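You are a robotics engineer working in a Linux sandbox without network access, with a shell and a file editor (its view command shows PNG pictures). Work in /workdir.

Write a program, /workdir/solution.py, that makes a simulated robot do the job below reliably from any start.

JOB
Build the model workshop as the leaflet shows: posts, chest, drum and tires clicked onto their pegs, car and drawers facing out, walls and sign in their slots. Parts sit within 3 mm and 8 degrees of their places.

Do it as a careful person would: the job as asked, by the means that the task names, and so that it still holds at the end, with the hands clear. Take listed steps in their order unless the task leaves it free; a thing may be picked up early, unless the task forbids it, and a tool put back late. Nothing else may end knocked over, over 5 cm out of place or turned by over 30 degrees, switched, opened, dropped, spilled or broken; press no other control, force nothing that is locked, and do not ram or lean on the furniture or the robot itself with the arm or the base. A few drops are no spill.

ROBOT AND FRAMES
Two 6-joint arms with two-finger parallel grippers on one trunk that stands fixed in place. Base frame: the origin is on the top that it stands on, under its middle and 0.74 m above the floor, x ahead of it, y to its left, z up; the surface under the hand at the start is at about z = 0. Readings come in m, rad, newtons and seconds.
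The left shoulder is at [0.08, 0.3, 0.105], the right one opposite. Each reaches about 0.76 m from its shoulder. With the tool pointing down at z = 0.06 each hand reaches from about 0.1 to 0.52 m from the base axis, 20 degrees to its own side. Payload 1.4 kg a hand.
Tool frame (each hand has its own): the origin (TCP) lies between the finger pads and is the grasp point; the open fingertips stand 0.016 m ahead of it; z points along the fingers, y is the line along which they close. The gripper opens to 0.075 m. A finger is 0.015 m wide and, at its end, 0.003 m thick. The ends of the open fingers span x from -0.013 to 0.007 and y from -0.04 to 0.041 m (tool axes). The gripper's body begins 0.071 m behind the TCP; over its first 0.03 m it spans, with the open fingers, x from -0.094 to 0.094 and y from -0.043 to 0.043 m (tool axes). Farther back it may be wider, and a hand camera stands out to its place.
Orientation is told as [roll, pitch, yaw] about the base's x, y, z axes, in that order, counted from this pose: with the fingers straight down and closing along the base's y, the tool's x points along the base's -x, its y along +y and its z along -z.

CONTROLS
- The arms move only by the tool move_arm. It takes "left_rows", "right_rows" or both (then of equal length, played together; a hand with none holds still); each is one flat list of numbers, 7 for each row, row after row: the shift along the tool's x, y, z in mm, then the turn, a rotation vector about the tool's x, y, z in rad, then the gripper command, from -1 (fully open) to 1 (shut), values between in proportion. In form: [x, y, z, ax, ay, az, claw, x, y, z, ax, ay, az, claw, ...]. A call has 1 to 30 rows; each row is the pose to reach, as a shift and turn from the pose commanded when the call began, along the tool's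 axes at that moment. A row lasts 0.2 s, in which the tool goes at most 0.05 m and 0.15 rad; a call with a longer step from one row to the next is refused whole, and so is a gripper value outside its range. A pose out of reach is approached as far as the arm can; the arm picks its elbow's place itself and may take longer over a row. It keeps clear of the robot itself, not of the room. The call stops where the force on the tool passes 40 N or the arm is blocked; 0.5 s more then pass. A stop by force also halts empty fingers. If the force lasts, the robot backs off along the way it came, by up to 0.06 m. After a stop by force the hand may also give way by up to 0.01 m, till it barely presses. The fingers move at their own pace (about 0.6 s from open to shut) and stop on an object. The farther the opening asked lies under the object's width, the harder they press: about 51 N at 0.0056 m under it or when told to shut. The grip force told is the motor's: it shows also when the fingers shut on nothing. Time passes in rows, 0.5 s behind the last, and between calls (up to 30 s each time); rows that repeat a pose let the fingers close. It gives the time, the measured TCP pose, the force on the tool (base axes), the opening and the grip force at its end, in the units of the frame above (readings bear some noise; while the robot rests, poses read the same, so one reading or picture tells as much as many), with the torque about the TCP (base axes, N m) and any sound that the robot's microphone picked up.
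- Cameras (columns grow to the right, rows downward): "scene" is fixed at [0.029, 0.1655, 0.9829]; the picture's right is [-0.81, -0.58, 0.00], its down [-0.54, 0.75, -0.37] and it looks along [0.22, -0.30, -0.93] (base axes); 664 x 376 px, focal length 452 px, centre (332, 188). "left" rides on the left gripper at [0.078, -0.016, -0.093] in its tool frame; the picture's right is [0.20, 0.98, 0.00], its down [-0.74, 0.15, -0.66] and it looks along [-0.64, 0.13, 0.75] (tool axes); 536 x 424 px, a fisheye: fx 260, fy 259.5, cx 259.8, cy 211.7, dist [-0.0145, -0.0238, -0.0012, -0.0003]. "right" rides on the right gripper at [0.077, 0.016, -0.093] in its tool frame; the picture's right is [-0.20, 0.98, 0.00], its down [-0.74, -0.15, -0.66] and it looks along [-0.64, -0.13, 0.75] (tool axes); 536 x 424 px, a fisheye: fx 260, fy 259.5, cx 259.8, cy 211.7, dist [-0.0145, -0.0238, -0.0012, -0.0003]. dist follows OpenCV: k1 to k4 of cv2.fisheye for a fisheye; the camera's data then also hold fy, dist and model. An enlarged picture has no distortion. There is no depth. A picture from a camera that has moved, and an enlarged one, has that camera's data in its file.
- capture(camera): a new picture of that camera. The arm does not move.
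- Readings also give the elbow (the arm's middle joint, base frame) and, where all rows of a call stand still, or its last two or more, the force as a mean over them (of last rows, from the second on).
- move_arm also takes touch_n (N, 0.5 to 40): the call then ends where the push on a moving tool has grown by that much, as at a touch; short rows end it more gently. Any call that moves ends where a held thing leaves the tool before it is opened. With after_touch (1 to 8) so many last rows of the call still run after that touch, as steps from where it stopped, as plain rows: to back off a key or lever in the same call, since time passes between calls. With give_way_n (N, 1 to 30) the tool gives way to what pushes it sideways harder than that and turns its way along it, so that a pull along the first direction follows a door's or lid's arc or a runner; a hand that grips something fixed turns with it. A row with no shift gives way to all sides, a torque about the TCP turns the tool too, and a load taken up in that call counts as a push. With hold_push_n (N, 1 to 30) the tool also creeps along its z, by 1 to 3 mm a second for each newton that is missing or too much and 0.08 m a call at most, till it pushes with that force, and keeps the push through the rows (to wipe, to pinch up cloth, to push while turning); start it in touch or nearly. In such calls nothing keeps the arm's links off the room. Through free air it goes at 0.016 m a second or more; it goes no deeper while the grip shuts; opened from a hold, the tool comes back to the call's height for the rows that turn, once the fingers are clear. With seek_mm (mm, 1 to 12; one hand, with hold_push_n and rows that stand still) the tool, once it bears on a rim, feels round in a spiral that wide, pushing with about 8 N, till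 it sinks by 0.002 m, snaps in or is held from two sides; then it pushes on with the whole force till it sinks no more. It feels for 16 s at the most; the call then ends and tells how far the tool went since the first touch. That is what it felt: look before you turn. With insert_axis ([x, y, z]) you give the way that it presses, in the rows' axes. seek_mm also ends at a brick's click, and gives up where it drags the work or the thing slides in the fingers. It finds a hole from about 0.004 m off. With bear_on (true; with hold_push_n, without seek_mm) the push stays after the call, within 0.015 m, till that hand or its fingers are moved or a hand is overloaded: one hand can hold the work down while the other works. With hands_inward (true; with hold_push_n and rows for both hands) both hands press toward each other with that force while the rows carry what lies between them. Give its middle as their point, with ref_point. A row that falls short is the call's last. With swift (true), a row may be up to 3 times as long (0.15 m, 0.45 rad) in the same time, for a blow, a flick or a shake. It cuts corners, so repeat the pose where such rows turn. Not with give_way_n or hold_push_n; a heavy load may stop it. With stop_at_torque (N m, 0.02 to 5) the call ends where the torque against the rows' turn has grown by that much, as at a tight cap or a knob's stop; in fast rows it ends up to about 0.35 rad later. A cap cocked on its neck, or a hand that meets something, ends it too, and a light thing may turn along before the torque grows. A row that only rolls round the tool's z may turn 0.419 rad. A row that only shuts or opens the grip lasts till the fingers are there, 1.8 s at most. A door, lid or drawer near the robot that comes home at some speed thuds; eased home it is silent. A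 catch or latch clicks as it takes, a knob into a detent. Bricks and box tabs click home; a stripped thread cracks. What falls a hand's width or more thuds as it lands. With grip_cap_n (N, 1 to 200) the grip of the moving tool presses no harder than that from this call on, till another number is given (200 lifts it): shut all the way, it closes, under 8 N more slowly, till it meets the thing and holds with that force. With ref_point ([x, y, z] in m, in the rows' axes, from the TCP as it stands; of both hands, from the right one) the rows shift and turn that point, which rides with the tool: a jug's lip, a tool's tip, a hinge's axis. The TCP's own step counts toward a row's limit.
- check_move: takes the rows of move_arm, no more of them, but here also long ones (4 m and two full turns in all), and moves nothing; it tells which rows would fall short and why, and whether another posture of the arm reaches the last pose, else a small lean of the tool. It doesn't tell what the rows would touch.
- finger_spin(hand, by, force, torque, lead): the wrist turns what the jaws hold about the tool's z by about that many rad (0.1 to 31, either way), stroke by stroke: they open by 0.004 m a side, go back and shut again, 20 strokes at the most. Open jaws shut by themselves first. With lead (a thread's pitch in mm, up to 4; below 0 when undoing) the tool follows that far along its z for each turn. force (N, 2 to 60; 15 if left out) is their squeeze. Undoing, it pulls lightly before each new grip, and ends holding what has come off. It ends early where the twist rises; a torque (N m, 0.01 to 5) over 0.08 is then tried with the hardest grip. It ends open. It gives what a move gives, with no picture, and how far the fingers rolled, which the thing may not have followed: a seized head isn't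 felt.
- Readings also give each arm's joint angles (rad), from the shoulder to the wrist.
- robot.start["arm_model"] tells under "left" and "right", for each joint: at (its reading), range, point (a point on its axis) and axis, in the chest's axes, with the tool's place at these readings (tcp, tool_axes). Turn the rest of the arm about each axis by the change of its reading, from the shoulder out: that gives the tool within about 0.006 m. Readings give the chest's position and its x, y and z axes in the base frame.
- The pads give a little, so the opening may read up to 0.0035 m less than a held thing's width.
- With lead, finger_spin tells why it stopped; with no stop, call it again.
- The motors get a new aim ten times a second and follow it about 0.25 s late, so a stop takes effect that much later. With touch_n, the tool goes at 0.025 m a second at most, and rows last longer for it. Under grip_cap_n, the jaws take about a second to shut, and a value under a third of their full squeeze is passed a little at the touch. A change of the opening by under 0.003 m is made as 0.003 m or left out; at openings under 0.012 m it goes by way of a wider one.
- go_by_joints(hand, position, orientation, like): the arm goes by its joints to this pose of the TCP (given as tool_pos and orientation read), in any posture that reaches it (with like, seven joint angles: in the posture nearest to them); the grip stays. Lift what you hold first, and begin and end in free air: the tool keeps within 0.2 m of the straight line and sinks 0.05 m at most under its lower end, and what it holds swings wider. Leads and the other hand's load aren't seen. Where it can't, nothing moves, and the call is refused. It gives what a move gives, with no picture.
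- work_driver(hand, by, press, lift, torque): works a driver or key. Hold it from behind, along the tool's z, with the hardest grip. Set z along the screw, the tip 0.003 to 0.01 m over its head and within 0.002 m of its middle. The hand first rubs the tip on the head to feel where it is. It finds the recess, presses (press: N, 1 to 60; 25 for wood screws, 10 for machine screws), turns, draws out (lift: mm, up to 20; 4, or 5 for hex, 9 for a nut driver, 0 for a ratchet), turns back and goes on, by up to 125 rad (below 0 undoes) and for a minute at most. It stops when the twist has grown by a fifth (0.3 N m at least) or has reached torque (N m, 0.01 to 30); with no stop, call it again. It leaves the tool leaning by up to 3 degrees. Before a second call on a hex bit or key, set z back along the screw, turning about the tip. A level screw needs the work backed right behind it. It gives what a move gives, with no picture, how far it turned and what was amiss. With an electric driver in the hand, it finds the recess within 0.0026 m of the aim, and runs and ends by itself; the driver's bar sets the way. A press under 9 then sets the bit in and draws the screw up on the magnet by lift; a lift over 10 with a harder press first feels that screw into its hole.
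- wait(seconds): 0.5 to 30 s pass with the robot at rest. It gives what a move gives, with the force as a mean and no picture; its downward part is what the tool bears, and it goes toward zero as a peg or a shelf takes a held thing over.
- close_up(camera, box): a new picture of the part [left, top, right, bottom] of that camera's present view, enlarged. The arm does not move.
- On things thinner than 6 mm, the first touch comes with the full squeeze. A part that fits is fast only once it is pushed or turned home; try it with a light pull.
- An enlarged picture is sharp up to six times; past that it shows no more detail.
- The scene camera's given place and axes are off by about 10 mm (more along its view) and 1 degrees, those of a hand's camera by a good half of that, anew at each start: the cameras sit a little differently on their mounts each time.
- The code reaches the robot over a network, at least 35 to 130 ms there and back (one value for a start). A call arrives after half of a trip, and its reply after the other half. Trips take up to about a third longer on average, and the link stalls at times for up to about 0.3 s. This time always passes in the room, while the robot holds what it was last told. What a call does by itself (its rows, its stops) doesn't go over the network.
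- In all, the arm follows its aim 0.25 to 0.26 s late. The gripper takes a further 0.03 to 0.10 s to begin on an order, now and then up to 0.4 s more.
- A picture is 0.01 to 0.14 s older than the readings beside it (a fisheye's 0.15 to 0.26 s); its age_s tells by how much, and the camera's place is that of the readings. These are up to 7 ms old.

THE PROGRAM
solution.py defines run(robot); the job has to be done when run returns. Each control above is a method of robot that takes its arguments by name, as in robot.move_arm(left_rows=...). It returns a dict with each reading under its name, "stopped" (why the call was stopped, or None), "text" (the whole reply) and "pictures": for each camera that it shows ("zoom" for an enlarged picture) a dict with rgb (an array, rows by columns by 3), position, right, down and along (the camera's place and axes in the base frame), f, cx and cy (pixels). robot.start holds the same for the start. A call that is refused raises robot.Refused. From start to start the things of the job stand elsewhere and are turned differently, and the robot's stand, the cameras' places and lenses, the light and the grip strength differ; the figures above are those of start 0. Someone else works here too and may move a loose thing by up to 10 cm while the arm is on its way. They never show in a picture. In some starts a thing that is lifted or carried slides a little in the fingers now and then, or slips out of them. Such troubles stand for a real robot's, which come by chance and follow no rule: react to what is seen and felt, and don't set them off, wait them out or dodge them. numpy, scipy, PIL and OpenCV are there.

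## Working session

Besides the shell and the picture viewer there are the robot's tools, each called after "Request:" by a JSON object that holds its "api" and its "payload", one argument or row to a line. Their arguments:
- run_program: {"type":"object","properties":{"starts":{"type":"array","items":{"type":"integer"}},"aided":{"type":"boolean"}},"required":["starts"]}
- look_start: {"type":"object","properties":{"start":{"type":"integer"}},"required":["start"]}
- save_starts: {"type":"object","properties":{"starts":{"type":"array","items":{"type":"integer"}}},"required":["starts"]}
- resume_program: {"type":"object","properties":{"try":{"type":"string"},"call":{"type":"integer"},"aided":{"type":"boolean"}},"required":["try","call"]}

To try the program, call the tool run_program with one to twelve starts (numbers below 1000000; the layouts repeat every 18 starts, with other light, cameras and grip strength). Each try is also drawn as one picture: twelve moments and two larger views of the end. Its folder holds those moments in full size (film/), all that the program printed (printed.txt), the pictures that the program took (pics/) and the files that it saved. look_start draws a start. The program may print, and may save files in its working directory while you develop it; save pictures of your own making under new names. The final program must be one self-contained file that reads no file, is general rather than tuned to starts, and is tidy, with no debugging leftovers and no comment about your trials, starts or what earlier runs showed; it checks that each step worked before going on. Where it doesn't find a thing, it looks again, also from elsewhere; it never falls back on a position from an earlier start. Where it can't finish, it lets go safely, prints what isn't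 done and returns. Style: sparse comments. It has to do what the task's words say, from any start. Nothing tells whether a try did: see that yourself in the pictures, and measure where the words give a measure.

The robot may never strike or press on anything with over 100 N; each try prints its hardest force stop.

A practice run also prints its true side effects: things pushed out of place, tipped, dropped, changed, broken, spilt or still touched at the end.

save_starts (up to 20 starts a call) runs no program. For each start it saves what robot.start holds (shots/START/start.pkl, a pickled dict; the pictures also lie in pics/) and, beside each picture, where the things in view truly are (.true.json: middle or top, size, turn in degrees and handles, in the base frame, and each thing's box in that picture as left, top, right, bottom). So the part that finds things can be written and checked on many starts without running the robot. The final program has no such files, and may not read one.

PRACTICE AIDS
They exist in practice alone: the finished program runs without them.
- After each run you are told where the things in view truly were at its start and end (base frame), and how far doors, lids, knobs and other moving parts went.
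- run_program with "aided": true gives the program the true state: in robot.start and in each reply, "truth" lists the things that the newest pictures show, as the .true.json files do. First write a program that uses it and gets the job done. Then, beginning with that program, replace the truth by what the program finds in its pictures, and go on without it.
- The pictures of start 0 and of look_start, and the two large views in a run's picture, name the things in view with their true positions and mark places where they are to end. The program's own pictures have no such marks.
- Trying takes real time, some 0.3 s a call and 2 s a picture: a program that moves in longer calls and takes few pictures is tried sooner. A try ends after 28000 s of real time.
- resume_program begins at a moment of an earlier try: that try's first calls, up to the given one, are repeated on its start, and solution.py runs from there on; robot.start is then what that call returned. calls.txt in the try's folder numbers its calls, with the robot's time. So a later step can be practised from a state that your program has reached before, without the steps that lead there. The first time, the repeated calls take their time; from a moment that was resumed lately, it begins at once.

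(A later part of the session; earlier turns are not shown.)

```bash
cd /workdir && cat src/k_job.py
```

```text
# ---------------------------------------------------------------- the job

NEEDS = {DECK: POST, CAR: DECK, SIGN: SIDE_WALL}


class Job(Worker):
    def guarded(self, action, *arguments):
        try:
            return action(*arguments)
        except (Trouble, self.robot.Refused) as trouble:
            LOG("TROUBLE", trouble)
            print(trouble)

    def take_stock(self):
        for arm in self.arms:
            arm.follow([arm.q, arm.q - [0, 0.25, 0, 0, 0, 0]])
        for arm in self.arms:
            self.calibrate(arm, 7)
        LOG("misfit", round(self.calibration.misfit), self.calibration.moves)
        self.slab = Thing(SLAB, self.calibration.slab, False)
        views = self.survey(SURVEY)
        if not any(self.find_rack(self.survey(SURVEY[:3], slant) if slant else views[:3]) for slant in (0, 0.2, 0.3)):
            raise Trouble("the walls were not found")
        racked = [Thing(kind, self.rack @ slot) for kind, slot in zip((LONG_WALL, SIDE_WALL, SIDE_WALL, SIGN), RACK_SLOTS)]
        self.things = [self.slab] + racked + [Thing(kind) for kind in (DECK, CAR, CHEST, DRUM, POST, POST, TIRES)]
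        for thing in self.things[1:]:
            for wall in racked[:3]:
                wall.astray = wall is thing
            self.guarded(self.find, thing, views)
        for arm in self.arms:
            self.guarded(self.sight_fingers, arm)
        return True

    def withdraw(self, arm):
        """Leaves tight quarters, straight up or back along the fingers."""
        if arm.gaps(arm.q[None], load=arm.load(), blocks=self.scenery(arm.held))[0] > 8 * MM:
            return
        steps = np.arange(1, 8) * 5 * MM
        ways = [[lifted(arm.T, h) for h in steps], [arm.T @ shift(0, 0, -h) for h in steps]][:1 if arm.held else 2]
        ways = [Q[arm.room(Q) > 0] for Q in arm.inverse(np.array(ways))]
        ways = [Q for Q in ways if len(Q)]
        if ways:
            arm.slide(arm.forward(max(ways, key=lambda Q: arm.gaps(Q, blocks=self.scenery(arm.held)).sum())[-1]), 0.008)

    def regain(self):
        """Frees the hands and looks for what has gone astray."""
        for arm in sorted(self.arms, key=lambda a: a.held is not None):
            self.withdraw(arm)
        if self.slab.astray:
            self.find_slab()
        for thing in [t for t in self.things if t.astray]:
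            self.find(thing)

    def plan(self, thing, seat, *without):
        return Planner(self, thing, self.slab.T @ seat, self.scenery(thing, *without)).next_move()

    def coming(self, seat):
        """Where the parts of the steps before this seat's will stand."""
        before = itertools.takewhile(lambda step: step[1] is not seat, STEPS)
        return [b for kind, place in before for b in Thing(kind, self.slab.T @ place).blocks()]

    def plan_aside(self, thing, seat, keep_free=()):
        now = self.scenery(thing)
        return Planner(self, thing, self.slab.T @ seat, now + self.coming(seat) + list(keep_free)).next_move(now)

    def bring(self, thing, seat, keep_free=None):
        """Brings the part to its seat or, given room to keep free, out of the way."""
        upset = False
        for _ in range(14):
            try:
                if upset:
                    self.regain()
                if thing not in self.things:
                    break
                move = self.plan(thing, seat) if keep_free is None else self.plan_aside(thing, seat, keep_free)
                if move is None:
                    LOG("==== no plan", thing.kind.name)
                    break
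                LOG("====", thing.kind.name, move.arm.hand, move.end, round(move.cost, 1), move.index, move.release, "tilt", round(np.arccos(-(move.goal @ thing.kind.grasps[move.release])[2, 2]) / DEG))
                if move.arm.held is None:
                    self.take(thing, move)
                {"seat": self.insert, "spot": self.set_down, "hand": self.hand_over}[move.end](thing, move)
                if keep_free is not None:
                    return True
                if move.end == "seat" and self.confirm(thing, seat, move.arm):
                    return True
                upset = False
            except (Trouble, self.robot.Refused) as trouble:
                LOG("TROUBLE", trouble)
                print(trouble)
                upset = True
        self.empty_hands()
        return False

    def empty_hands(self):
        """Puts down what is still held: at a free spot, or else right below."""
        for arm in self.arms:
            try:
                if arm.held:
                    self.withdraw(arm)
                    move = self.plan_aside(arm.held, self.open_seat(arm.held.kind))
                    if move:
                        self.set_down(arm.held, move)
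            except Trouble as trouble:
                print(trouble)
            if arm.held:
                low = apply(arm.held.T, arm.held.kind.shape.points)[:, 2].min()
                arm.slide(lifted(arm.T, self.level(arm.held.middle) - low), 0.005, touch_n=8)
                arm.held.astray = True
                self.let_go(arm, 0.03)
            self.withdraw(arm)

    def loose(self, kind=None):
        return [t for t in self.things[1:] if t.seat is None and kind in (None, t.kind)]

    def open_steps(self):
        return [(kind, seat) for kind, seat in STEPS if not any(t.seat is seat for t in self.things)]

    def open_seat(self, kind):
        return next(seat for other, seat in self.open_steps() if other is kind)

    def clear_around(self, thing, seat):
        """Moves aside a loose part that keeps the hand from this one."""
        for other in sorted(self.loose(), key=lambda t: norm(t.middle - thing.middle))[1:4]:
            if other.kind not in WALLS and self.plan(thing, seat, other):
                if self.bring(other, self.open_seat(other.kind), [Block(60, 60, (0, 6), shift(*thing.middle[:2], 0))]):
                    return True
        return False

    def keep_sign_in_reach(self):
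        for sign in self.loose(SIGN):
            seat = self.open_seat(SIGN)
            later = self.scenery(*self.loose()) + self.coming(seat)
            if not Planner(self, sign, self.slab.T @ seat, later).next_move():
                self.bring(sign, seat, [])

    def try_step(self, kind, seat):
        """One go at a step; tells whether there is no use in another."""
        self.regain()
        moves = [(self.plan(thing, seat), thing) for thing in self.loose(kind)]
        if any(move for move, _ in moves):
            return self.bring(min(moves, key=lambda m: m[0].cost if m[0] else np.inf)[1], seat)
        LOG("==== stuck", kind.name)
        return not any(self.clear_around(thing, seat) for thing in self.loose(kind))

    def do_step(self, kind, seat):
        if not self.loose(kind):
            self.things.append(Thing(kind))
        for _ in range(3):
            if self.guarded(self.try_step, kind, seat):
                break

    def review(self, redo):
        """Looks over the parts that are not clicked fast; those of the given kinds are put back if they have moved."""
        for thing in [t for t in self.things if t.seat is not None and t.kind in (CAR, *PLATES)]:
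            seat = thing.seat
            self.guarded(self.regain)
            self.guarded(self.confirm, thing, seat)
            if thing.seat is None and thing.kind in redo:
                self.do_step(thing.kind, seat)

    def build(self):
        for kind, seat in self.open_steps():
            if kind in (LONG_WALL, SIGN):
                self.review((CAR, *WALLS))
            if kind is LONG_WALL:
                self.guarded(self.keep_sign_in_reach)
            if all(other is not NEEDS.get(kind) for other, _ in self.open_steps()):
                self.do_step(kind, seat)
        self.review([SIGN])

    def leave(self):
        if self.rack is not None:
            self.empty_hands()
        for arm in self.arms:
            self.park(arm)


def run(robot):
    job = Job(robot)
    if job.guarded(job.take_stock):
        job.guarded(job.build)
    job.guarded(job.leave)
    left = [kind.name for kind, _ in job.open_steps()]
    print("not done: " + ", ".join(left) if left else "the workshop is built")
```

```bash
cd /workdir && cat src/j_hands.py
```

```text
# ---------------------------------------------------------------- handling the parts

def flush(local):
    """A plate's pose in the tool's frame, laid flat between the pads."""
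    local = pose(swing(local[:3, 1], EY * local[1, 1])) @ local
    return shift(0, -local[1, 3], 0) @ local


class Worker(Finder):
    def look_at(self, arm, thing):
        """Fits a part that stands free, from where the arm is."""
        view = self.zoom(arm, thing.middle, thing.kind.shape.radius + 6 * MM)
        if thing.kind in WALLS:
            cov = about_point(spread((2.5, 1.5, 2), (3, 1.5, 1)), thing.T, thing.T[:3, 3], thing.T[:3, :3])
            starts = [thing.T @ turn(EX * lean * DEG) for lean in (0, -5, 5)]
            found = likeliest([self.refit(thing.kind, T, cov, view, thing, 2, thing.T) for T in starts], thing.T, cov)
        elif thing.kind is SIGN or thing.parent is self.slab:
            found = self.refit(thing.kind, thing.T, spread((3, 3, 2), 1.5 if thing.kind is SIGN else 3), view, thing)
        else:
            found = self.fit_resting(thing.kind, thing.T, view, thing)
        SHOW(view, found, "look " + thing.kind.name, dd(delta(thing.T, found.T)))
        return found

    def above(self, T, opening, level):
        """The tool's pose, raised till the fingertips clear the level."""
        low = apply(T, hand_balls("right", opening)[:2 * len(FINGER), :3])[:, 2].min()
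        return lifted(T, max(level + 2 * MM - low, 0))

    def roomy(self, arm, T, thing, snug):
        """The widest opening for which there is room at this pose."""
        q, blocks = arm.inverse(T)[None], self.scenery(thing)
        wide = [w for w in np.minimum([snug + 0.02, snug + 0.008], OPEN) if arm.gaps(q, w, blocks=blocks)[0] > 5 * MM]
        return max(wide, default=snug)

    def shut(self, arm, thing, index):
        kind, grasp = thing.kind, thing.kind.grasps[index]
        off = inv(arm.T) @ thing.T @ grasp
        arm.grip(0, 5, grip_cap_n=25 if kind is TIRES else 200)
        LOG("shut", round(arm.width / MM, 1), dd(delta(np.eye(4), off)))
        if not (-9.5 if kind is TIRES else -3) * MM < arm.width - kind.widths[index[0]] < 3 * MM:
            thing.shunned[index[0], np.arange(index[1] - 2, index[1] + 3) % len(LEANS)] += 1
            arm.grip(min(max(arm.width, kind.widths[index[0]]) + 2 * CLEAR, OPEN))
            thing.astray = thing.parent not in self.arms
            raise Trouble(f"the grip on the {kind.name} is amiss")
        arm.held, arm.index, thing.parent = thing, index, arm
        thing.local = pose(about(1, rotvec(off)[1]), off[:3, 3] * [1, 0, 1]) @ inv(grasp)

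    def take(self, thing, move):
        arm, kind = move.arm, thing.kind
        grasp, snug = kind.grasps[move.index], kind.widths[move.index[0]] + 2 * CLEAR
        thing.put(move.start, thing.parent)
        rise = rise_of(kind, thing.T)
        hover = lifted(thing.T @ grasp, rise)
        self.park(self.other(arm))
        arm.opening = self.roomy(arm, hover, thing, snug)
        arm.travel(arm.inverse(hover))
        found = self.look_at(arm, thing)
        if found.share < 0.4:
            thing.shunned[move.index[0], np.arange(move.index[1] - 2, move.index[1] + 3) % len(LEANS)] += 0.5
            self.lose(thing)
        thing.put(found.T, thing.parent)
        if apart(kind, move.start, found.T)[0] > 7 * MM:
            raise Trouble(f"the {kind.name} has shifted")
        T = self.above(thing.T @ grasp, snug, self.level(thing.middle))
        arm.opening = snug
        arm.slide(lifted(T, 0.8 * rise), rest=2)
        arm.slide(lifted(T, 2 * MM), 0.008)
        arm.settle(T)
        self.shut(arm, thing, move.index)
        arm.slide(lifted(arm.T, rise), 0.008)

    def gauge(self, arm):
        """Measures how the part sits in the fingers."""
        thing, kind = arm.held, arm.held.kind
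        play = 0.3 if kind in PLATES else 1
        if kind in PLATES:
            thing.local = flush(thing.local)
        for mm, deg, least in ((1.5, 4, 0.5), (4, 12, 0.4)):
            view = arm.view(apply(thing.T, kind.shape.points + unit(kind.shape.points - kind.shape.centre) * 4 * mm * MM))
            starts = [arm.T @ turn(EY * k * deg * DEG) @ thing.local for k in ((0,) if mm < 2 else (0, -1, 1, -2, 2))]
            cov = about_point(spread((mm, 0.5 * play, mm), (play, deg, play)), thing.T, arm.T[:3, 3], arm.T[:3, :3])
            found = likeliest([self.refit(kind, T, cov, view, thing, 1.5 + mm, thing.T) for T in starts], thing.T, cov)
            SHOW(view, found, "gauge " + kind.name, dd(delta(np.eye(4), inv(arm.T) @ found.T @ inv(thing.local))))
            if found.share > least:
                thing.put(found.T, arm)
                if kind in PLATES:
                    # Its face is seen edge-on, so its lean is known better from the pads.
                    top = shift(0, 0, kind.shape.hi[2])
                    thing.local = thing.local @ top @ turn(EX * thing.local[1, 2] / thing.local[1, 1]) @ inv(top)
                i = arm.index[0]
                likeness = (kind.grasps[i, :, :3, :3] * thing.local[:3, :3].T).sum((1, 2))
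                arm.index = i, (likeness - kind.costs[i]).argmax()
                return

    def witness(self, arm, target):
        """Measures the held part against the slab with the other hand's camera."""
        thing, other = arm.held, self.other(arm)
        view = other.view(np.vstack([apply(thing.T, thing.kind.shape.points), target + ring(0.07, 0)]))
        slab = self.fit_slab(view)
        if slab.share < 0.6 or slab.count < 90:
            return False
        view.T = self.slab.T @ inv(slab.T) @ view.T
        mm, deg = ((2.5, 0.6, 2.5), (0.7, 2, 0.7)) if thing.kind in PLATES else ((0.8, 0.4, 0.8), 1.5)
        cov = about_point(spread(mm, deg), thing.T, arm.T[:3, 3], arm.T[:3, :3])
        found = self.refit(thing.kind, thing.T, cov, view, thing, 3)
        SHOW(view, found, "witness " + thing.kind.name, dd(delta(np.eye(4), inv(thing.T) @ found.T)))
        if found.share > 0.45:
            off = delta(np.eye(4), inv(thing.T) @ found.T) * ([1, 0, 1, 0, 1, 0] if thing.kind in PLATES else 1)
            thing.local = thing.local @ nudge(np.eye(4), off)
        return found.share > 0.45

    def post_witness(self, arm, target):
        """Brings the other camera to where it sees the held part from the side."""
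        thing, other = arm.held, self.other(arm)
        own = unit((arm.T @ arm.mount)[:3, 3] - target)
        telling = thing.T[:3, 1] if thing.kind in PLATES else unit(np.cross(own, EZ))

        def cost(E, Q):
            d = unit(E[:, :3, 3] - target)
            fresh = 3 * (other.effort(Q) < 0.25) + 0.05 * other.effort(Q)
            return 3 * np.abs(d[:, 2] - 0.68) - 1.5 * np.abs(d @ telling) + 4 * norm(E[:, :3, 3] - target) + fresh
        other.opening = OPEN
        for q in other.vantages(target, (0.15, 0.32), cost, 3, 0.028, thing):
            path = other.way(q)
            if path:
                other.follow(path)
                return True
        return False

    def let_go(self, arm, rise, parent=None):
        thing, T = arm.held, arm.T
        thing.put(thing.T, parent)
        arm.held = None
        arm.grip(self.roomy(arm, T, thing, thing.kind.widths[arm.index[0]] + 2 * CLEAR))
        LOG("opened", dd(delta(T, arm.T)), arm.force)
        arm.slide(lifted(T, rise), 0.008)

    def set_down(self, thing, move):
        arm, kind = move.arm, thing.kind
        slant = inv(kind.grasps[move.index]) @ kind.grasps[move.release]
        rise = rise_of(kind, move.goal)
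        self.park(self.other(arm))
        arm.travel(arm.inverse(lifted(move.goal @ inv(thing.local) @ slant, rise)))
        self.gauge(arm)
        T, level = move.goal @ inv(thing.local) @ slant, self.level(move.goal[:3, 3], kind)
        T = lifted(T, level - apply(T @ thing.local, kind.shape.points)[:, 2].min())
        T = self.above(T, arm.width + 2 * CLEAR, level)
        self.approach(arm, lifted(T, 3 * MM))
        arm.settle(T)
        self.let_go(arm, rise)
        thing.put(move.goal)
        found = self.look_at(arm, thing)
        if found.share < 0.5:
            self.lose(thing, "did not stay as it was put")
        thing.put(found.T)

    def approach(self, arm, T):
        """Takes the held part straight to the pose, unless it has slid so far that the hand no longer fits there."""
        q = arm.inverse(T)
        if arm.room(q) < 0 or arm.gaps(q[None], arm.width)[0] < -MM:
            raise Trouble(f"the {arm.held.kind.name} sits badly in the fingers")
        arm.slide(T, 0.006)

    def hand_over(self, thing, move):
        giver, taker, kind = move.arm, self.other(move.arm), thing.kind
        grasp = kind.grasps[move.release]
        self.park(taker)
        giver.travel(giver.inverse(move.goal @ inv(thing.local)))
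        self.gauge(giver)
        taker.opening = 0.03
        taker.travel(taker.inverse(thing.T @ grasp @ BACK_OFF))
        for back, mm in ((0.025, 5), (0.005, 2)):
            view = taker.view(apply(thing.T, kind.shape.points))
            cov = about_point(spread(mm, mm / 4), thing.T, (thing.T @ grasp)[:3, 3])
            found = self.refit(kind, thing.T, cov, view, thing, mm)
            SHOW(view, found, "meet", dd(delta(thing.T @ grasp, found.T @ grasp)))
            if found.share > 0.45:
                thing.put(found.T, giver)
            taker.slide(thing.T @ grasp @ shift(0, 0, -back), 0.008)
        taker.settle(thing.T @ grasp)
        self.shut(taker, thing, move.release)
        LOG("both", giver.force, taker.force)
        giver.held = None
        giver.grip(0.025)
        giver.slide(giver.T @ BACK_OFF)

    def aim(self, thing, seat, height, aside=0.0):
        return self.slab.T @ shift(0, -aside, height) @ seat @ inv(thing.local)

    def miss(self, thing, seat):
        """How far the part's feet are beside the seat and above it, and how much it is askew."""
        off = inv(self.slab.T @ seat) @ thing.T
        feet = apply(off, thing.kind.feet) - thing.kind.feet
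        LOG("   miss", (feet / MM).round(2).ravel(), (rotvec(off) / DEG).round(2), getattr(thing.parent, "force", ""))
        return norm(feet[:, :2]).max(), feet[:, 2].max(), norm(rotvec(off)[:3 if thing.kind.order else 2])

    def measure(self, arm, seat, witnessed):
        target = apply(self.slab.T, seat[:3, 3])
        self.gauge(arm)
        self.check_slab(arm, None if arm.held.kind in PLATES else target)
        return witnessed and self.witness(arm, target)

    def line_up(self, arm, seat, wary):
        """Brings the held part just over its seat; if wary, the other camera watches too."""
        thing, kind, witnessed = arm.held, arm.held.kind, False
        for k in range(6):
            if wary and not witnessed and k in (1, 2):
                witnessed = self.watching or self.post_witness(arm, apply(self.slab.T, seat[:3, 3]) + 0.02 * EZ)
            witnessed = self.measure(arm, seat, witnessed)
            self.watching = witnessed if k else self.watching
            if self.miss(thing, seat)[0] < (0.4 + 0.1 * k) * MM * (2 if kind in (CAR, SIGN) else 1) and k > 1:
                break
            T = self.aim(thing, seat, kind.sink + (1.5 if k else 4) * MM, 4 * MM * (kind is SIDE_WALL and not k))
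            self.approach(arm, T)
            arm.settle(T, apply(thing.local, kind.feet), (0.45 if k else 1.2) * MM, 8)

    def lower(self, arm, seat, feel):
        """Bears down lightly, feeling for the opening if need be, and tells whether the part has entered it."""
        thing, kind = arm.held, arm.held.kind

        def entered(depth):
            return self.clicked or self.miss(thing, seat)[1] < kind.sink - depth * MM
        arm.press(3 if kind is CAR else 5, 12)
        LOG("light")
        if kind in WALLS and not entered(6):
            arm.press(3, 29, 4.5 * MM * thing.T[:3, 1])
            LOG("rubbed")
        if feel and kind not in (CAR, SIGN) and not entered(5):
            arm.press(8, seek_mm=6)
            LOG("sought")
        return entered(4)

    def ease(self, arm, seat):
        """Takes the strain out of a part that has entered its seat, and tells whether it is all the way down."""
        thing, kind = arm.held, arm.held.kind
        for k in range(3):
            if k or kind is not CAR:
                T = self.aim(thing, seat, (1.5 if kind is CAR else 0.3) * MM)
                arm.slide(T, 0.003)
                arm.settle(T, tries=2)
            self.measure(arm, seat, self.watching)
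            LOG("eased")
            beside, height, askew = self.miss(thing, seat)
            if self.clicked or (np.array([beside, height, askew]) < kind.slack).all():
                return True
            if height > kind.sink - 3 * MM or beside > 4 * MM:
                break
        return False

    def sink(self, arm, seat, feel):
        """Lowers the part into its seat and tells whether it went home."""
        self.clicked = False
        if not (self.lower(arm, seat, feel) and (self.clicked or self.ease(arm, seat))):
            return False
        if arm.held.kind not in PEGGED:
            return True
        for force in (14, 22, 30, 30):
            arm.press(force)
            LOG("pushed", force, self.clicked, arm.force)
            if self.clicked:
                break
        arm.press(2)
        return self.clicked

    def insert(self, thing, move):
        arm, kind = move.arm, thing.kind
        seat, self.watching = inv(self.slab.T) @ move.goal, False
        self.park(self.other(arm))
        arm.travel(arm.inverse(self.aim(thing, seat, kind.rise, 8 * MM * (kind is SIDE_WALL))))
        for attempt in range(6):
            self.line_up(arm, seat, attempt in (2, 3, 4))
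            if self.sink(arm, seat, attempt % 2 and (attempt > 1 or kind not in WALLS)):
                LOG("HOME", kind.name, attempt)
                self.park(self.other(arm))
                return self.let_go(arm, kind.rise + 5 * MM, self.slab)
            LOG("MISSED", kind.name, attempt)
            arm.slide(lifted(arm.T, kind.sink + 5 * MM - self.miss(thing, seat)[1]), 0.006)
        raise Trouble(f"the {kind.name} does not go into its place")

    def inspect(self, thing, seat, arm):
        """Tells whether a part that was let go sits in its seat; in doubt, it is looked at from other sides."""
        kind, seen, best = thing.kind, [], Fit(None)

        def cost(d):
            return 4 * np.abs(d[:, 2] - 0.85) + 0.5 * d @ self.slab.T[:3, 1] - (cdist(d, seen).min(1) if seen else 0)
        for k in range(3):
            if k or arm is None:
                arm = self.visit(thing.middle, (0.18, 0.28), cost, arm, thing)
            if arm is None:
                break
            self.check_slab(arm)
            seen.append(unit((arm.T @ arm.mount)[:3, 3] - thing.middle))
            found = self.look_at(arm, thing)
            distance, angle = apart(kind, found.T, self.slab.T @ seat)
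            LOG("inspected", kind.name, round(distance / MM, 1), round(angle / DEG, 1))
            if found.share > 0.45 - 0.05 * k and distance < (2.1 + 0.2 * k) * MM and angle < (2.5 if kind in WALLS else 4) * DEG:
                return True
            if found.evidence > best.evidence:
                best, local = found, inv(self.slab.T) @ found.T
        if best.share < 0.45:
            self.lose(thing, "is not in its place")
        thing.local = local
        return False

    def straighten(self, thing, seat):
        """Sets a wall that leans in its slot upright, with a light pinch; returns the arm that did it."""
        kind, blocks = thing.kind, self.scenery(thing)
        costs = np.array([grasp_costs(arm, kind, (self.slab.T @ seat)[None], blocks)[0] for arm in self.arms])
        a, i, j = np.unravel_index(costs.argmin(), costs.shape)
        if costs[a, i, j] == np.inf:
            raise Trouble(f"the {kind.name} leans and is out of reach")
        arm, pinch = self.arms[a], seat @ kind.grasps[i, j]
        self.park(self.other(arm))
        arm.opening = 0.028
        arm.travel(arm.inverse(lifted(self.slab.T @ pinch, kind.rise)))
        self.check_slab(arm)
        arm.slide(self.slab.T @ pinch, 0.008)
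        arm.settle(self.slab.T @ pinch)
        arm.grip(0, 7, grip_cap_n=10)
        LOG("straightened", kind.name, arm.width, arm.force)
        arm.grip(0.02)
        arm.slide(lifted(arm.T, kind.rise), 0.008)
        thing.put(self.slab.T @ seat, self.slab)
        return arm

    def confirm(self, thing, seat, arm=None):
        """Counts a part as built in if it clicked or is seen in its seat."""
        for _ in range(3):
            if thing.kind in PEGGED or self.inspect(thing, seat, arm):
                thing.put(self.slab.T @ seat, self.slab)
                thing.seat = seat
                return True
            if thing.kind not in WALLS or norm(thing.local[:3, 3] - seat[:3, 3]) > 3.5 * MM:
                break
            arm = self.straighten(thing, seat)
        thing.seat = None
        return False
```

```bash
cd /workdir && cat src/i_find.py
```

```text
# ---------------------------------------------------------------- finding the parts

SURVEY = np.array([(0.36, 0.26), (0.32, 0.38), (0.22, 0.15), (0.22, -0.06), (0.42, -0.04), (0.42, -0.3), (0.24, -0.3)])
RACK_SHAPE = Shape([box(70, (-157, 22), (0, 15.5))])


def apart(kind, A, B):
    """The distance and the angle between two poses of a part, given its symmetry."""
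    traces = ((A @ kind.turns)[:, :3, :3] * B[:3, :3]).sum((1, 2))
    angle = np.arccos(np.clip((traces.max() - 1) / 2 if kind.order else A[:3, 2] @ B[:3, 2], -1, 1))
    return norm(apply(A, kind.shape.centre) - apply(B, kind.shape.centre)), angle


def guesses(kind, view, spot, level, count=10):
    """Distinct resting poses near the spot whose outline covers the most of the part's colour."""
    cover = cv2.resize(view.cue(kind.colour) - 0.3, None, fx=0.25, fy=0.25, interpolation=cv2.INTER_AREA)
    reach = int((0.01 + 0.25 * kind.shape.radius) * view.f[0] / norm(spot - view.eye) / 4) + 1
    padded, rated = np.pad(cover, reach), []
    painted = [s for s in kind.shape.solids if s.colour == kind.colour] or kind.shape.solids
    for rest in kind.rests:
        for yaw in np.arange(0, 360, 10 if kind.order or abs(rest[2, 2]) < 0.9 else 360) * DEG:
            T, outline = kind.resting(about(2, yaw) @ rest, spot, level), np.zeros_like(cover)
            for s in painted:
                cv2.fillConvexPoly(outline, cv2.convexHull(np.int32(view.project(apply(T, s.points)) * 4 - 8)), 1, shift=4)
            _, merit, _, at = cv2.minMaxLoc(cv2.matchTemplate(padded, outline, cv2.TM_CCORR))
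            middle = apply(T, kind.shape.centre)
            moved = view.on_level(view.project(middle) + 4 * (np.array(at) - reach), middle[2])
            rated.append((merit, shift(*(moved - middle)) @ T))
    kept = []
    for _, T in sorted(rated, key=lambda r: -r[0]):
        if len(kept) < count and all(apart(kind, T, other)[1] > 40 * DEG for other in kept):
            kept.append(T)
    return kept


def flips(kind, T):
    """The other ways in which the part could lie with much the same outline."""
    centre = shift(*kind.shape.centre)
    turned = [T @ centre @ turn(axis * np.pi) @ inv(centre) for axis in np.eye(3)]
    return [F for F in turned if apart(kind, T, F)[1] > 1 and kind.levelled(F)[2] @ F[2, :3] > 0.9]


def colour_share(kind, T, view, screens):
    """How much of what would be seen of the part has its colour."""
    P = apply(T, np.random.default_rng(0).uniform(kind.shape.lo, kind.shape.hi, (400, 3)))
    D = P - view.eye
    seen = view.shows(view.project(P)) & np.isfinite(kind.shape.entry(T, view.eye, D))
    for shape, at, grow in screens:
        seen &= shape.entry(at, view.eye, D, grow) > 1
    return view.read(kind.colour, view.project(P))[seen].sum() / (seen.sum() + 5)


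def tire_marks(view, uv, pixel):
    """How much each cell of a level grid looks like an evenly dark ring, with a pale hub or without."""
    light = cv2.GaussianBlur(np.log(view.read("hsv", uv)[..., 2] + 0.03), (0, 0), 0.8)

    def around(r):
        return np.sort([np.roll(light, np.int32(np.rint(p[:2])), (0, 1)) for p in ring(r / pixel, 0, n=8)], 0)
    rubber = around(7 * MM)[5:].mean(0)
    dark = ramp(around(0.017)[2:5].mean(0) - rubber, -0.3, 0.25)
    grey = view.read("hsv", uv)[..., 1] < 0.55
    return cv2.dilate(np.float32(dark * (0.25 * dark ** 2 + ramp(light - rubber, 0.05, 0.3)) * grey), disc(9))


def patches(kind, views, screens, blocks):
    """The places in reach where the views show the part's colour, the most striking first."""
    pixel, size = 1.5 * MM, min(0.55 * kind.shape.radius, 0.025)
    total = count = 0
    if not views:
        return []
    for view in views:
        P, uv, shown = flatten(view, (0.3, -0.06), 0.46, 0.023 if kind is TIRES else 0.014, pixel)
        shown &= (unit(view.eye - P)[..., 2] > 0.5) & (np.abs(P[..., 0] - 0.33) < 0.28)
        cue = (tire_marks(view, uv, pixel) if kind is TIRES else view.read(kind.colour, uv)) * shown
        at = np.nonzero(cue > 0.1)
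        D = P[at] - view.eye
        free = np.all([shape.entry(T, view.eye, D, 4 * grow) > 1.06 for shape, T, grow in screens(view)], 0)
        line = view.eye + D[:, None] * np.linspace(0.56, 1.06, 6)[:, None]
        free &= least_gap(line, np.zeros(6), blocks, -1) > 4 * MM if len(D) else True
        cue[at] *= free
        cue *= cue > 0.1
        shown[at] &= free
        total, count = total + cue, count + shown
    cue = np.float32(total / (count + 0.5))
    merit = cv2.GaussianBlur(cue, (0, 0), 0.5 * size / pixel) - cv2.GaussianBlur(cue, (0, 0), 1.5 * size / pixel)
    tops = np.nonzero((merit == cv2.dilate(merit, np.ones((21, 21), np.uint8))) & (merit > 0.02))
    spots = []
    for p in P[tops][np.argsort(-merit[tops])][:6]:
        for _ in range(3):
            weight = cue ** 2 * (norm(P - p) < kind.shape.radius)
            p = np.tensordot(weight, P, 2) / weight.sum()
        if all(norm(p - other) > 0.02 for other in spots):
            spots.append(p)
    return spots


def sign_guesses(views):
    """Places and headings of the sign, from pairs of pale end caps with a navy line between them; the best first."""
    pixel, found = 1.5 * MM, []
    for view in views:
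        P, uv, shown = flatten(view, view.eye, 0.3, 0.03, pixel)
        pale = np.sqrt(view.read("smooth", uv).min(-1))
        spots = cv2.GaussianBlur(cv2.morphologyEx(pale, cv2.MORPH_TOPHAT, disc(11)), (0, 0), 1.3)
        spots *= cv2.erode(np.uint8(shown), disc(11))
        tops = (spots == cv2.dilate(spots, disc(9))) & (spots > 0.06)
        caps, strength = P[tops], ramp(spots[tops], 0, 0.15)
        for i, j in np.argwhere(np.triu(np.abs(cdist(caps, caps) - 0.238) < 7 * MM)):
            line, across = np.linspace(caps[i], caps[j], 50)[3:-3], unit(np.cross(caps[j] - caps[i], EZ))
            rgb = view.read("smooth", view.project(line + np.array([-20, -2.5, 0, 2.5, 20])[:, None, None] * MM * across))
            navy = (rgb[..., 2] - rgb[..., 0]) / (rgb[..., 2] + rgb[..., 0] + 0.1)
            on, beside = navy[1:4].max(0), navy[::4].max(0)
            merit = (ramp(on - beside, 0, 0.08) * ramp(on, -0.1, 0)).mean() * min(strength[i], strength[j])
            found.append((merit, pose(about(2, heading(caps[j] - caps[i])), line.mean(0))))
    kept = []
    for merit, T in sorted(found, key=lambda f: -f[0]):
        if merit > 0.3 and all(norm(T[:3, 3] - other[:3, 3]) > 0.015 for other in kept):
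            kept.append(T)
    return kept[:2]


def rack_guess(view):
    """The place of the long wall, from the pale tops of the two side walls beside it."""
    pixel = 1.5 * MM
    P, uv, shown = flatten(view, view.on_level(view.c - [0, 70], WALL_TOP), 0.22, WALL_TOP, pixel)
    pale = np.sqrt(view.read("smooth", uv).min(-1))
    ridge = np.clip(pale - np.maximum(np.roll(pale, 4, 0), np.roll(pale, -4, 0)), -0.05, 0.12) * shown
    x, y = np.meshgrid(*[np.arange(-52, 53) * pixel] * 2)
    found = []
    for yaw in np.arange(-30, 31, 1.5) * DEG:
        along, across = x * np.cos(yaw) + y * np.sin(yaw), y * np.cos(yaw) - x * np.sin(yaw)
        lines = (np.abs(along) < 0.068) * ramp(np.abs(np.abs(across) - 0.0225), 4 * MM, MM)
        merit = cv2.filter2D(np.float32(ridge), -1, np.float32(lines))
        at = np.unravel_index(merit.argmax(), merit.shape)
        found.append((merit[at], pose(about(2, yaw), P[at] * [1, 1, 0]) @ shift(0, 0.0675, 0)))
    return max(found, key=lambda f: f[0])[1]


def finger_marks(opening):
    line = np.array([(6.5, 23, -48), (6.5, 14.4, -28), (6.5, 6.7, -8), (6.3, 2.9, 16), (6.3, 0.1, 16), (-5.1, 0.1, 16),
                     (-27.8, 0.1, -13)]) * MM + [0, opening / 2, 0]
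    marks = []
    for s in BOTH:
        P = line * [1, s, 1]
        marks += [(a, b, away, unit(0.6 * EX - EZ), "dark", 1.0)
                  for a, b, away in zip(P, P[1:], [s * EY] * 3 + [EZ, EZ, unit(EZ - EX)])]
    return Shape([box(1, 1, (-300, -299))], marks)


class Finder(Cell):
    def known(self, thing=None):
        shapes = [(t.kind.shape, t.T, MM) for t in self.things if t not in (thing, self.slab) and not t.astray]
        return shapes + ([] if self.rack is None else [(RACK_SHAPE, self.rack, 0)])

    def screens(self, view, thing):
        other = self.other(view.arm)
        return hand_screens(view) + hand_shapes(other.T, other.width, 3 * MM) + self.known(thing)

    def refit(self, kind, T, cov, view, thing=None, mm=4, mean=None):
        """Fits a part that is about this many mm off in the picture."""
        mean, screens = T if mean is None else mean, self.screens(view, thing)
        pixels = MM * view.scale(kind.shape, T)
        reach = [r for r in (3 * pixels, 1.2 * pixels) if r > 9] + [8, 4]
        starts = [T] + sweep(kind.shape, T, cov, view, screens, 2.5 * mm * pixels)
        return likeliest([fit(kind.shape, start, cov, [view], screens, reach, mean) for start in starts], mean, cov)

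    def fit_resting(self, kind, T, view, thing=None, mm=4):
        middle, mean = apply(T, kind.shape.centre), self.grounded(kind, T)
        tilt = 3.5 if kind is POST and mean[2, 2] < 0.5 else 1.0
        tilt += 0 if self.even(middle, kind.shape.radius) else 0.08 / kind.shape.radius
        cov = about_point(spread((mm, mm, 1.5), (tilt, tilt, mm if kind in PLATES else 2 * mm)), mean, middle)
        return self.refit(kind, mean, cov, view, thing, mm)

    def zoom(self, arm, middle, size):
        return arm.view(middle + np.vstack([np.eye(3), -np.eye(3)]) * size)

    def visit(self, target, distance, cost, arm=None, owner=None):
        """Brings a camera to the cheapest free view of the target, and returns its arm.

        cost takes the directions from the target."""
        arm = arm or self.arms[int(target[1] < 0.08)]
        for arm in (arm, self.other(arm)):
            self.park(self.other(arm))
            for q in arm.vantages(target, distance, lambda E, Q: cost(unit(E[:, :3, 3] - target)) + 0.05 * arm.effort(Q),
                                  3, 0.018, owner):
                path = arm.way(q)
                if path:
                    arm.follow(path)
                    return arm
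        return None

    def survey(self, places, slant=0.0):
        """Wide views of these places from above."""
        views = []
        for xy in places:
            way = unit(np.r_[slant * self.rng.normal(size=2), 1])
            arm = self.visit(np.r_[xy, 0.04], (0.24, 0.31), lambda d: -3 * d @ way)
            if arm:
                views.append(arm.view())
        return views

    def sight_slab(self, arm):
        """Adds the slab, as seen from where the arm is, to the calibration."""
        known = self.calibration.slab
        view = arm.view(None if known is None else apply(known, SLAB.shape.points))
        found = Fit(None)
        if known is not None:
            doubt = self.calibration.doubt(arm, arm.q[None])[0] + spread(3, 0.5)
            found = fit(SLAB.shape, known, doubt, [view], hand_screens(view, 5 * MM), (30, 15, 5, 3))
        if found.share < 0.7:
            view = view if known is None else arm.view()
            found = self.seek_slab(view)
        if found.share < 0.7 or found.count < 100:
            return False
        self.calibration.add_slab(view, found)
        return True

    def calibrate(self, arm, count):
        """Looks at the slab from the poses that tell most about the arm."""
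        self.park(self.other(arm))
        cal, seen = self.calibration, 0
        for attempt in range(count + 8):
            if cal.slab is None:
                middle = np.array([0.3, 0.02, 0]) + min(attempt, 2) * self.rng.uniform(-0.04, 0.04, 3) * [1, 1, 0]
                Q = arm.vantages(middle, (0.25, 0.32), lambda E, Q: self.rng.random(len(Q)) * attempt * 0.1 + norm(E[:, :2, 3] - middle[:2]))
            else:
                def cost(E, Q):
                    low = unit(E[:, :3, 3] - cal.slab[:3, 3])[:, 2] < 0.6
                    return 0.8 * arm.effort(Q) + 20 * low - np.linalg.slogdet(cal.doubt(arm, Q))[1] + 20 * (arm.effort(Q) < 0.3)
                Q = arm.vantages(cal.slab[:3, 3], (0.17, 0.33), cost)
            if len(Q):
                arm.travel(Q[0])
                seen += self.sight_slab(arm)
            if seen == count:
                return
        if seen < 3:
            raise Trouble("the slab was not found")

    def sight_fingers(self, arm):
        """Ties the camera to the fingertips, seen against the slab."""
        arm.opening = OPEN
        self.park(self.other(arm))
        over = apply(self.slab.T, 0.045 * EZ)
        for q in arm.vantages(self.slab.T[:3, 3], (0.15, 0.19), lambda E, Q: norm(arm.forward(Q)[:, :3, 3] - over), 3, 0.012):
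            arm.travel(q)
            view = arm.view(apply(arm.T, [[0, -0.06, -0.02], [0, 0.06, -0.02], [0, 0, 0.03]]))
            view.T = arm.mount
            found = fit(finger_marks(view.width), np.eye(4), spread(3, 0.6), [view], (), (30, 15, 6, 3))
            SHOW(view, found, "fingers", dd(delta(np.eye(4), found.T)))
            if found.share > 0.7:
                return self.calibration.add_fingers(arm, inv(found.T) @ arm.mount)

    def fit_slab(self, view):
        T = self.slab.T
        mean = pose(about(2, heading(T[:, 0])), (*T[:2, 3], SLAB_TOP))
        found = self.refit(SLAB, T, spread((3, 3, 2), (0.5, 0.5, 1.5)), view, None, 6, mean)
        SHOW(view, found, "slab", dd(delta(T, found.T)))
        return found

    def check_slab(self, arm, near=None):
        """Renews the slab's pose from where the arm is, with a close look at the place `near` if one is given."""
        whole = apply(self.slab.T, SLAB.shape.points)
        close = [] if near is None else [near + np.vstack([np.eye(3), -np.eye(3)]) * 0.075]
        for points in close + [whole, None]:
            found = self.fit_slab(arm.view(points))
            if found.count > 90 and found.share > (0.5 if points is None else 0.65):
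                return self.slab.put(found.T)
        self.lose(self.slab)

    def find_slab(self):
        for slant in (0, 0.2, 0.3, 0.4):
            for view in self.survey([self.slab.T[:2, 3] + self.rng.normal(size=2) * 0.15 * slant], slant):
                found = self.fit_slab(view)
                if found.share < 0.7:
                    found = max(found, self.seek_slab(view), key=lambda f: f.evidence)
                if found.share > 0.55 and found.count > 100:
                    self.slab.astray = False
                    return self.slab.put(found.T)
        raise Trouble("the slab was not found")

    def seek_slab(self, view):
        """Looks for the slab all over the view; what stands on it goes with it."""
        fits = []
        for T in slab_guesses(view):
            riders = [(t.kind.shape, T @ t.local, 2 * MM) for t in self.things if t.parent and t.parent is self.slab]
            screens = hand_screens(view, 5 * MM) + riders
            fits.append(fit(SLAB.shape, T, spread((12, 12, 10), 3), [view], screens, (30, 20, 10, 5, 3)))
        return max(fits, key=lambda f: f.share * (f.count > 100))

    def identify(self, kind, spot, starts=(), arm=None):
        """How a part near the spot lies, from as many views as it takes to tell; None if it is not there."""
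        size, distance = kind.shape.radius + 0.012, (0.2, 0.28) if kind in PLATES else (0.14, 0.22)
        if kind in PLATES:
            across = starts[0][:3, 1] if len(starts) else np.zeros(3)
            arm = self.visit(spot, distance, lambda d: 3 * np.abs(d[:, 2] - 0.75) - np.abs(d @ across), arm)
        else:
            steepness = 0.85 if kind is CHEST else 1
            arm = self.visit(spot, (0.18, 0.25), lambda d: 2 * np.abs(d[:, 2] - steepness), arm)
        if arm is None:
            return None
        view = self.zoom(arm, spot, size)
        if kind.colour:
            starts = list(starts) + guesses(kind, view, spot, self.level(spot, kind))
        fits = [self.fit_resting(kind, T, view) for T in starts]
        if kind.colour:
            fits = [f for f in fits if colour_share(kind, f.T, view, self.screens(view, None)) > 0.15]
        if not fits or max(f.share for f in fits) < 0.35:
            SHOW(view, Fit(None), "none " + kind.name, spot)
            return None
        fits += [self.fit_resting(kind, T, view) for T in flips(kind, max(fits, key=lambda f: f.evidence).T)]
        SHOW(view, max(fits, key=lambda f: f.evidence), "first " + kind.name, sorted(round(f.evidence) for f in fits)[-4:])
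        rivals, seen = [[f.evidence, f.T] for f in fits], [unit(view.eye - spot)]
        for _ in range(4):
            rivals.sort(key=lambda r: -r[0])
            lead, T = rivals[0]
            rivals = rivals[:1] + [r for r in rivals if r[0] > lead - 40 and apart(kind, r[1], T)[1] > 0.5]
            if len(rivals) == 1 and lead > 25 or lead < -20:
                break
            middle = apply(T, kind.shape.centre)
            telling = T[:3, 1 if kind in PLATES or kind is CHEST and T[2, 2] > 0.5 else 2]

            def cost(d):
                return 4 * np.maximum(0.6 - d[:, 2], 0) - cdist(d, seen).min(1) - 0.5 * np.abs(d @ telling)
            arm = self.visit(middle, distance, cost, arm)
            if arm is None:
                break
            view = self.zoom(arm, middle, size)
            seen.append(unit(view.eye - middle))
            for rival in rivals[::-1]:
                found = self.fit_resting(kind, rival[1], view)
                rival[:] = rival[0] + found.evidence, found.T if found.share > 0.45 else rival[1]
            SHOW(view, found, "more " + kind.name, [round(r[0]) for r in rivals])
        lead, T = max(rivals, key=lambda r: r[0])
        LOG("identified", kind.name, round(lead), apply(T, kind.shape.centre), T[2, :3], T[:3, 0])
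        return T if lead > 25 else None

    def find_rack(self, views):
        """Adds the rack, with the furniture that stands by it, if the views show its walls."""
        def fits(view):
            W = rack_guess(view)
            walls = [(kind, W @ slot) for kind, slot in zip((LONG_WALL, SIDE_WALL, SIDE_WALL), RACK_SLOTS)]
            return [fit(kind.shape, T, spread((5, 3, 2), (1, 0.5, 1.5)), [view],
                        hand_screens(view) + [(k.shape, F, MM) for k, F in walls if F is not T] + [(RACK_SHAPE, W, 0)],
                        (10, 6, 3)) for kind, T in walls]
        found = max(map(fits, views), key=lambda walls: sum(f.evidence for f in walls), default=[])
        LOG("rack", [(round(f.share, 2), round(f.count), f.T[:3, 3]) for f in found])
        if sum(f.evidence for f in found) < 40:
            return False
        places = [f.T @ inv(slot) for f, slot in zip(found, RACK_SLOTS)]
        middle, way = np.median([T[:3, 3] for T in places], 0), np.median([T[:3, 0] for T in places], 0)
        self.rack = pose(about(2, heading(way)), middle * [1, 1, 0])
        self.fixed = furniture(self.rack)
        return True

    def find(self, thing, views=()):
        """Looks where the part should be, around there, and then all over the table. If it is gone, it is struck off."""
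        kind, T, tried = thing.kind, None, []
        if thing.local is not None:
            T = self.identify(kind, thing.middle, [thing.T])
        for slant in (0, 0.1, 0.3, 0.5) if kind.colour else ():
            if T is not None:
                break
            if slant or not views:
                views = self.survey(SURVEY if slant or thing.local is None else [thing.middle[:2]], slant)
            spots = patches(kind, views, lambda v: hand_screens(v) + self.known(), STANDS + self.fixed[kind is SIGN:])
            LOG("spots", kind.name, np.round(spots, 3).tolist())
            leads = [(F[:3, 3] - 0.012 * EZ, [F]) for F in sign_guesses(views if kind is SIGN else [])]
            leads += [(p, []) for p in spots if sum(norm(p - other) < 0.015 for other in tried) < 2][:3]
            for spot, starts in leads:
                if T is None:
                    T = self.identify(kind, spot, starts)
                    tried.append(spot)
        if T is None:
            print(f"a {kind.name} was not found")
            return self.things.remove(thing)
        thing.put(T)
        thing.astray = False
```

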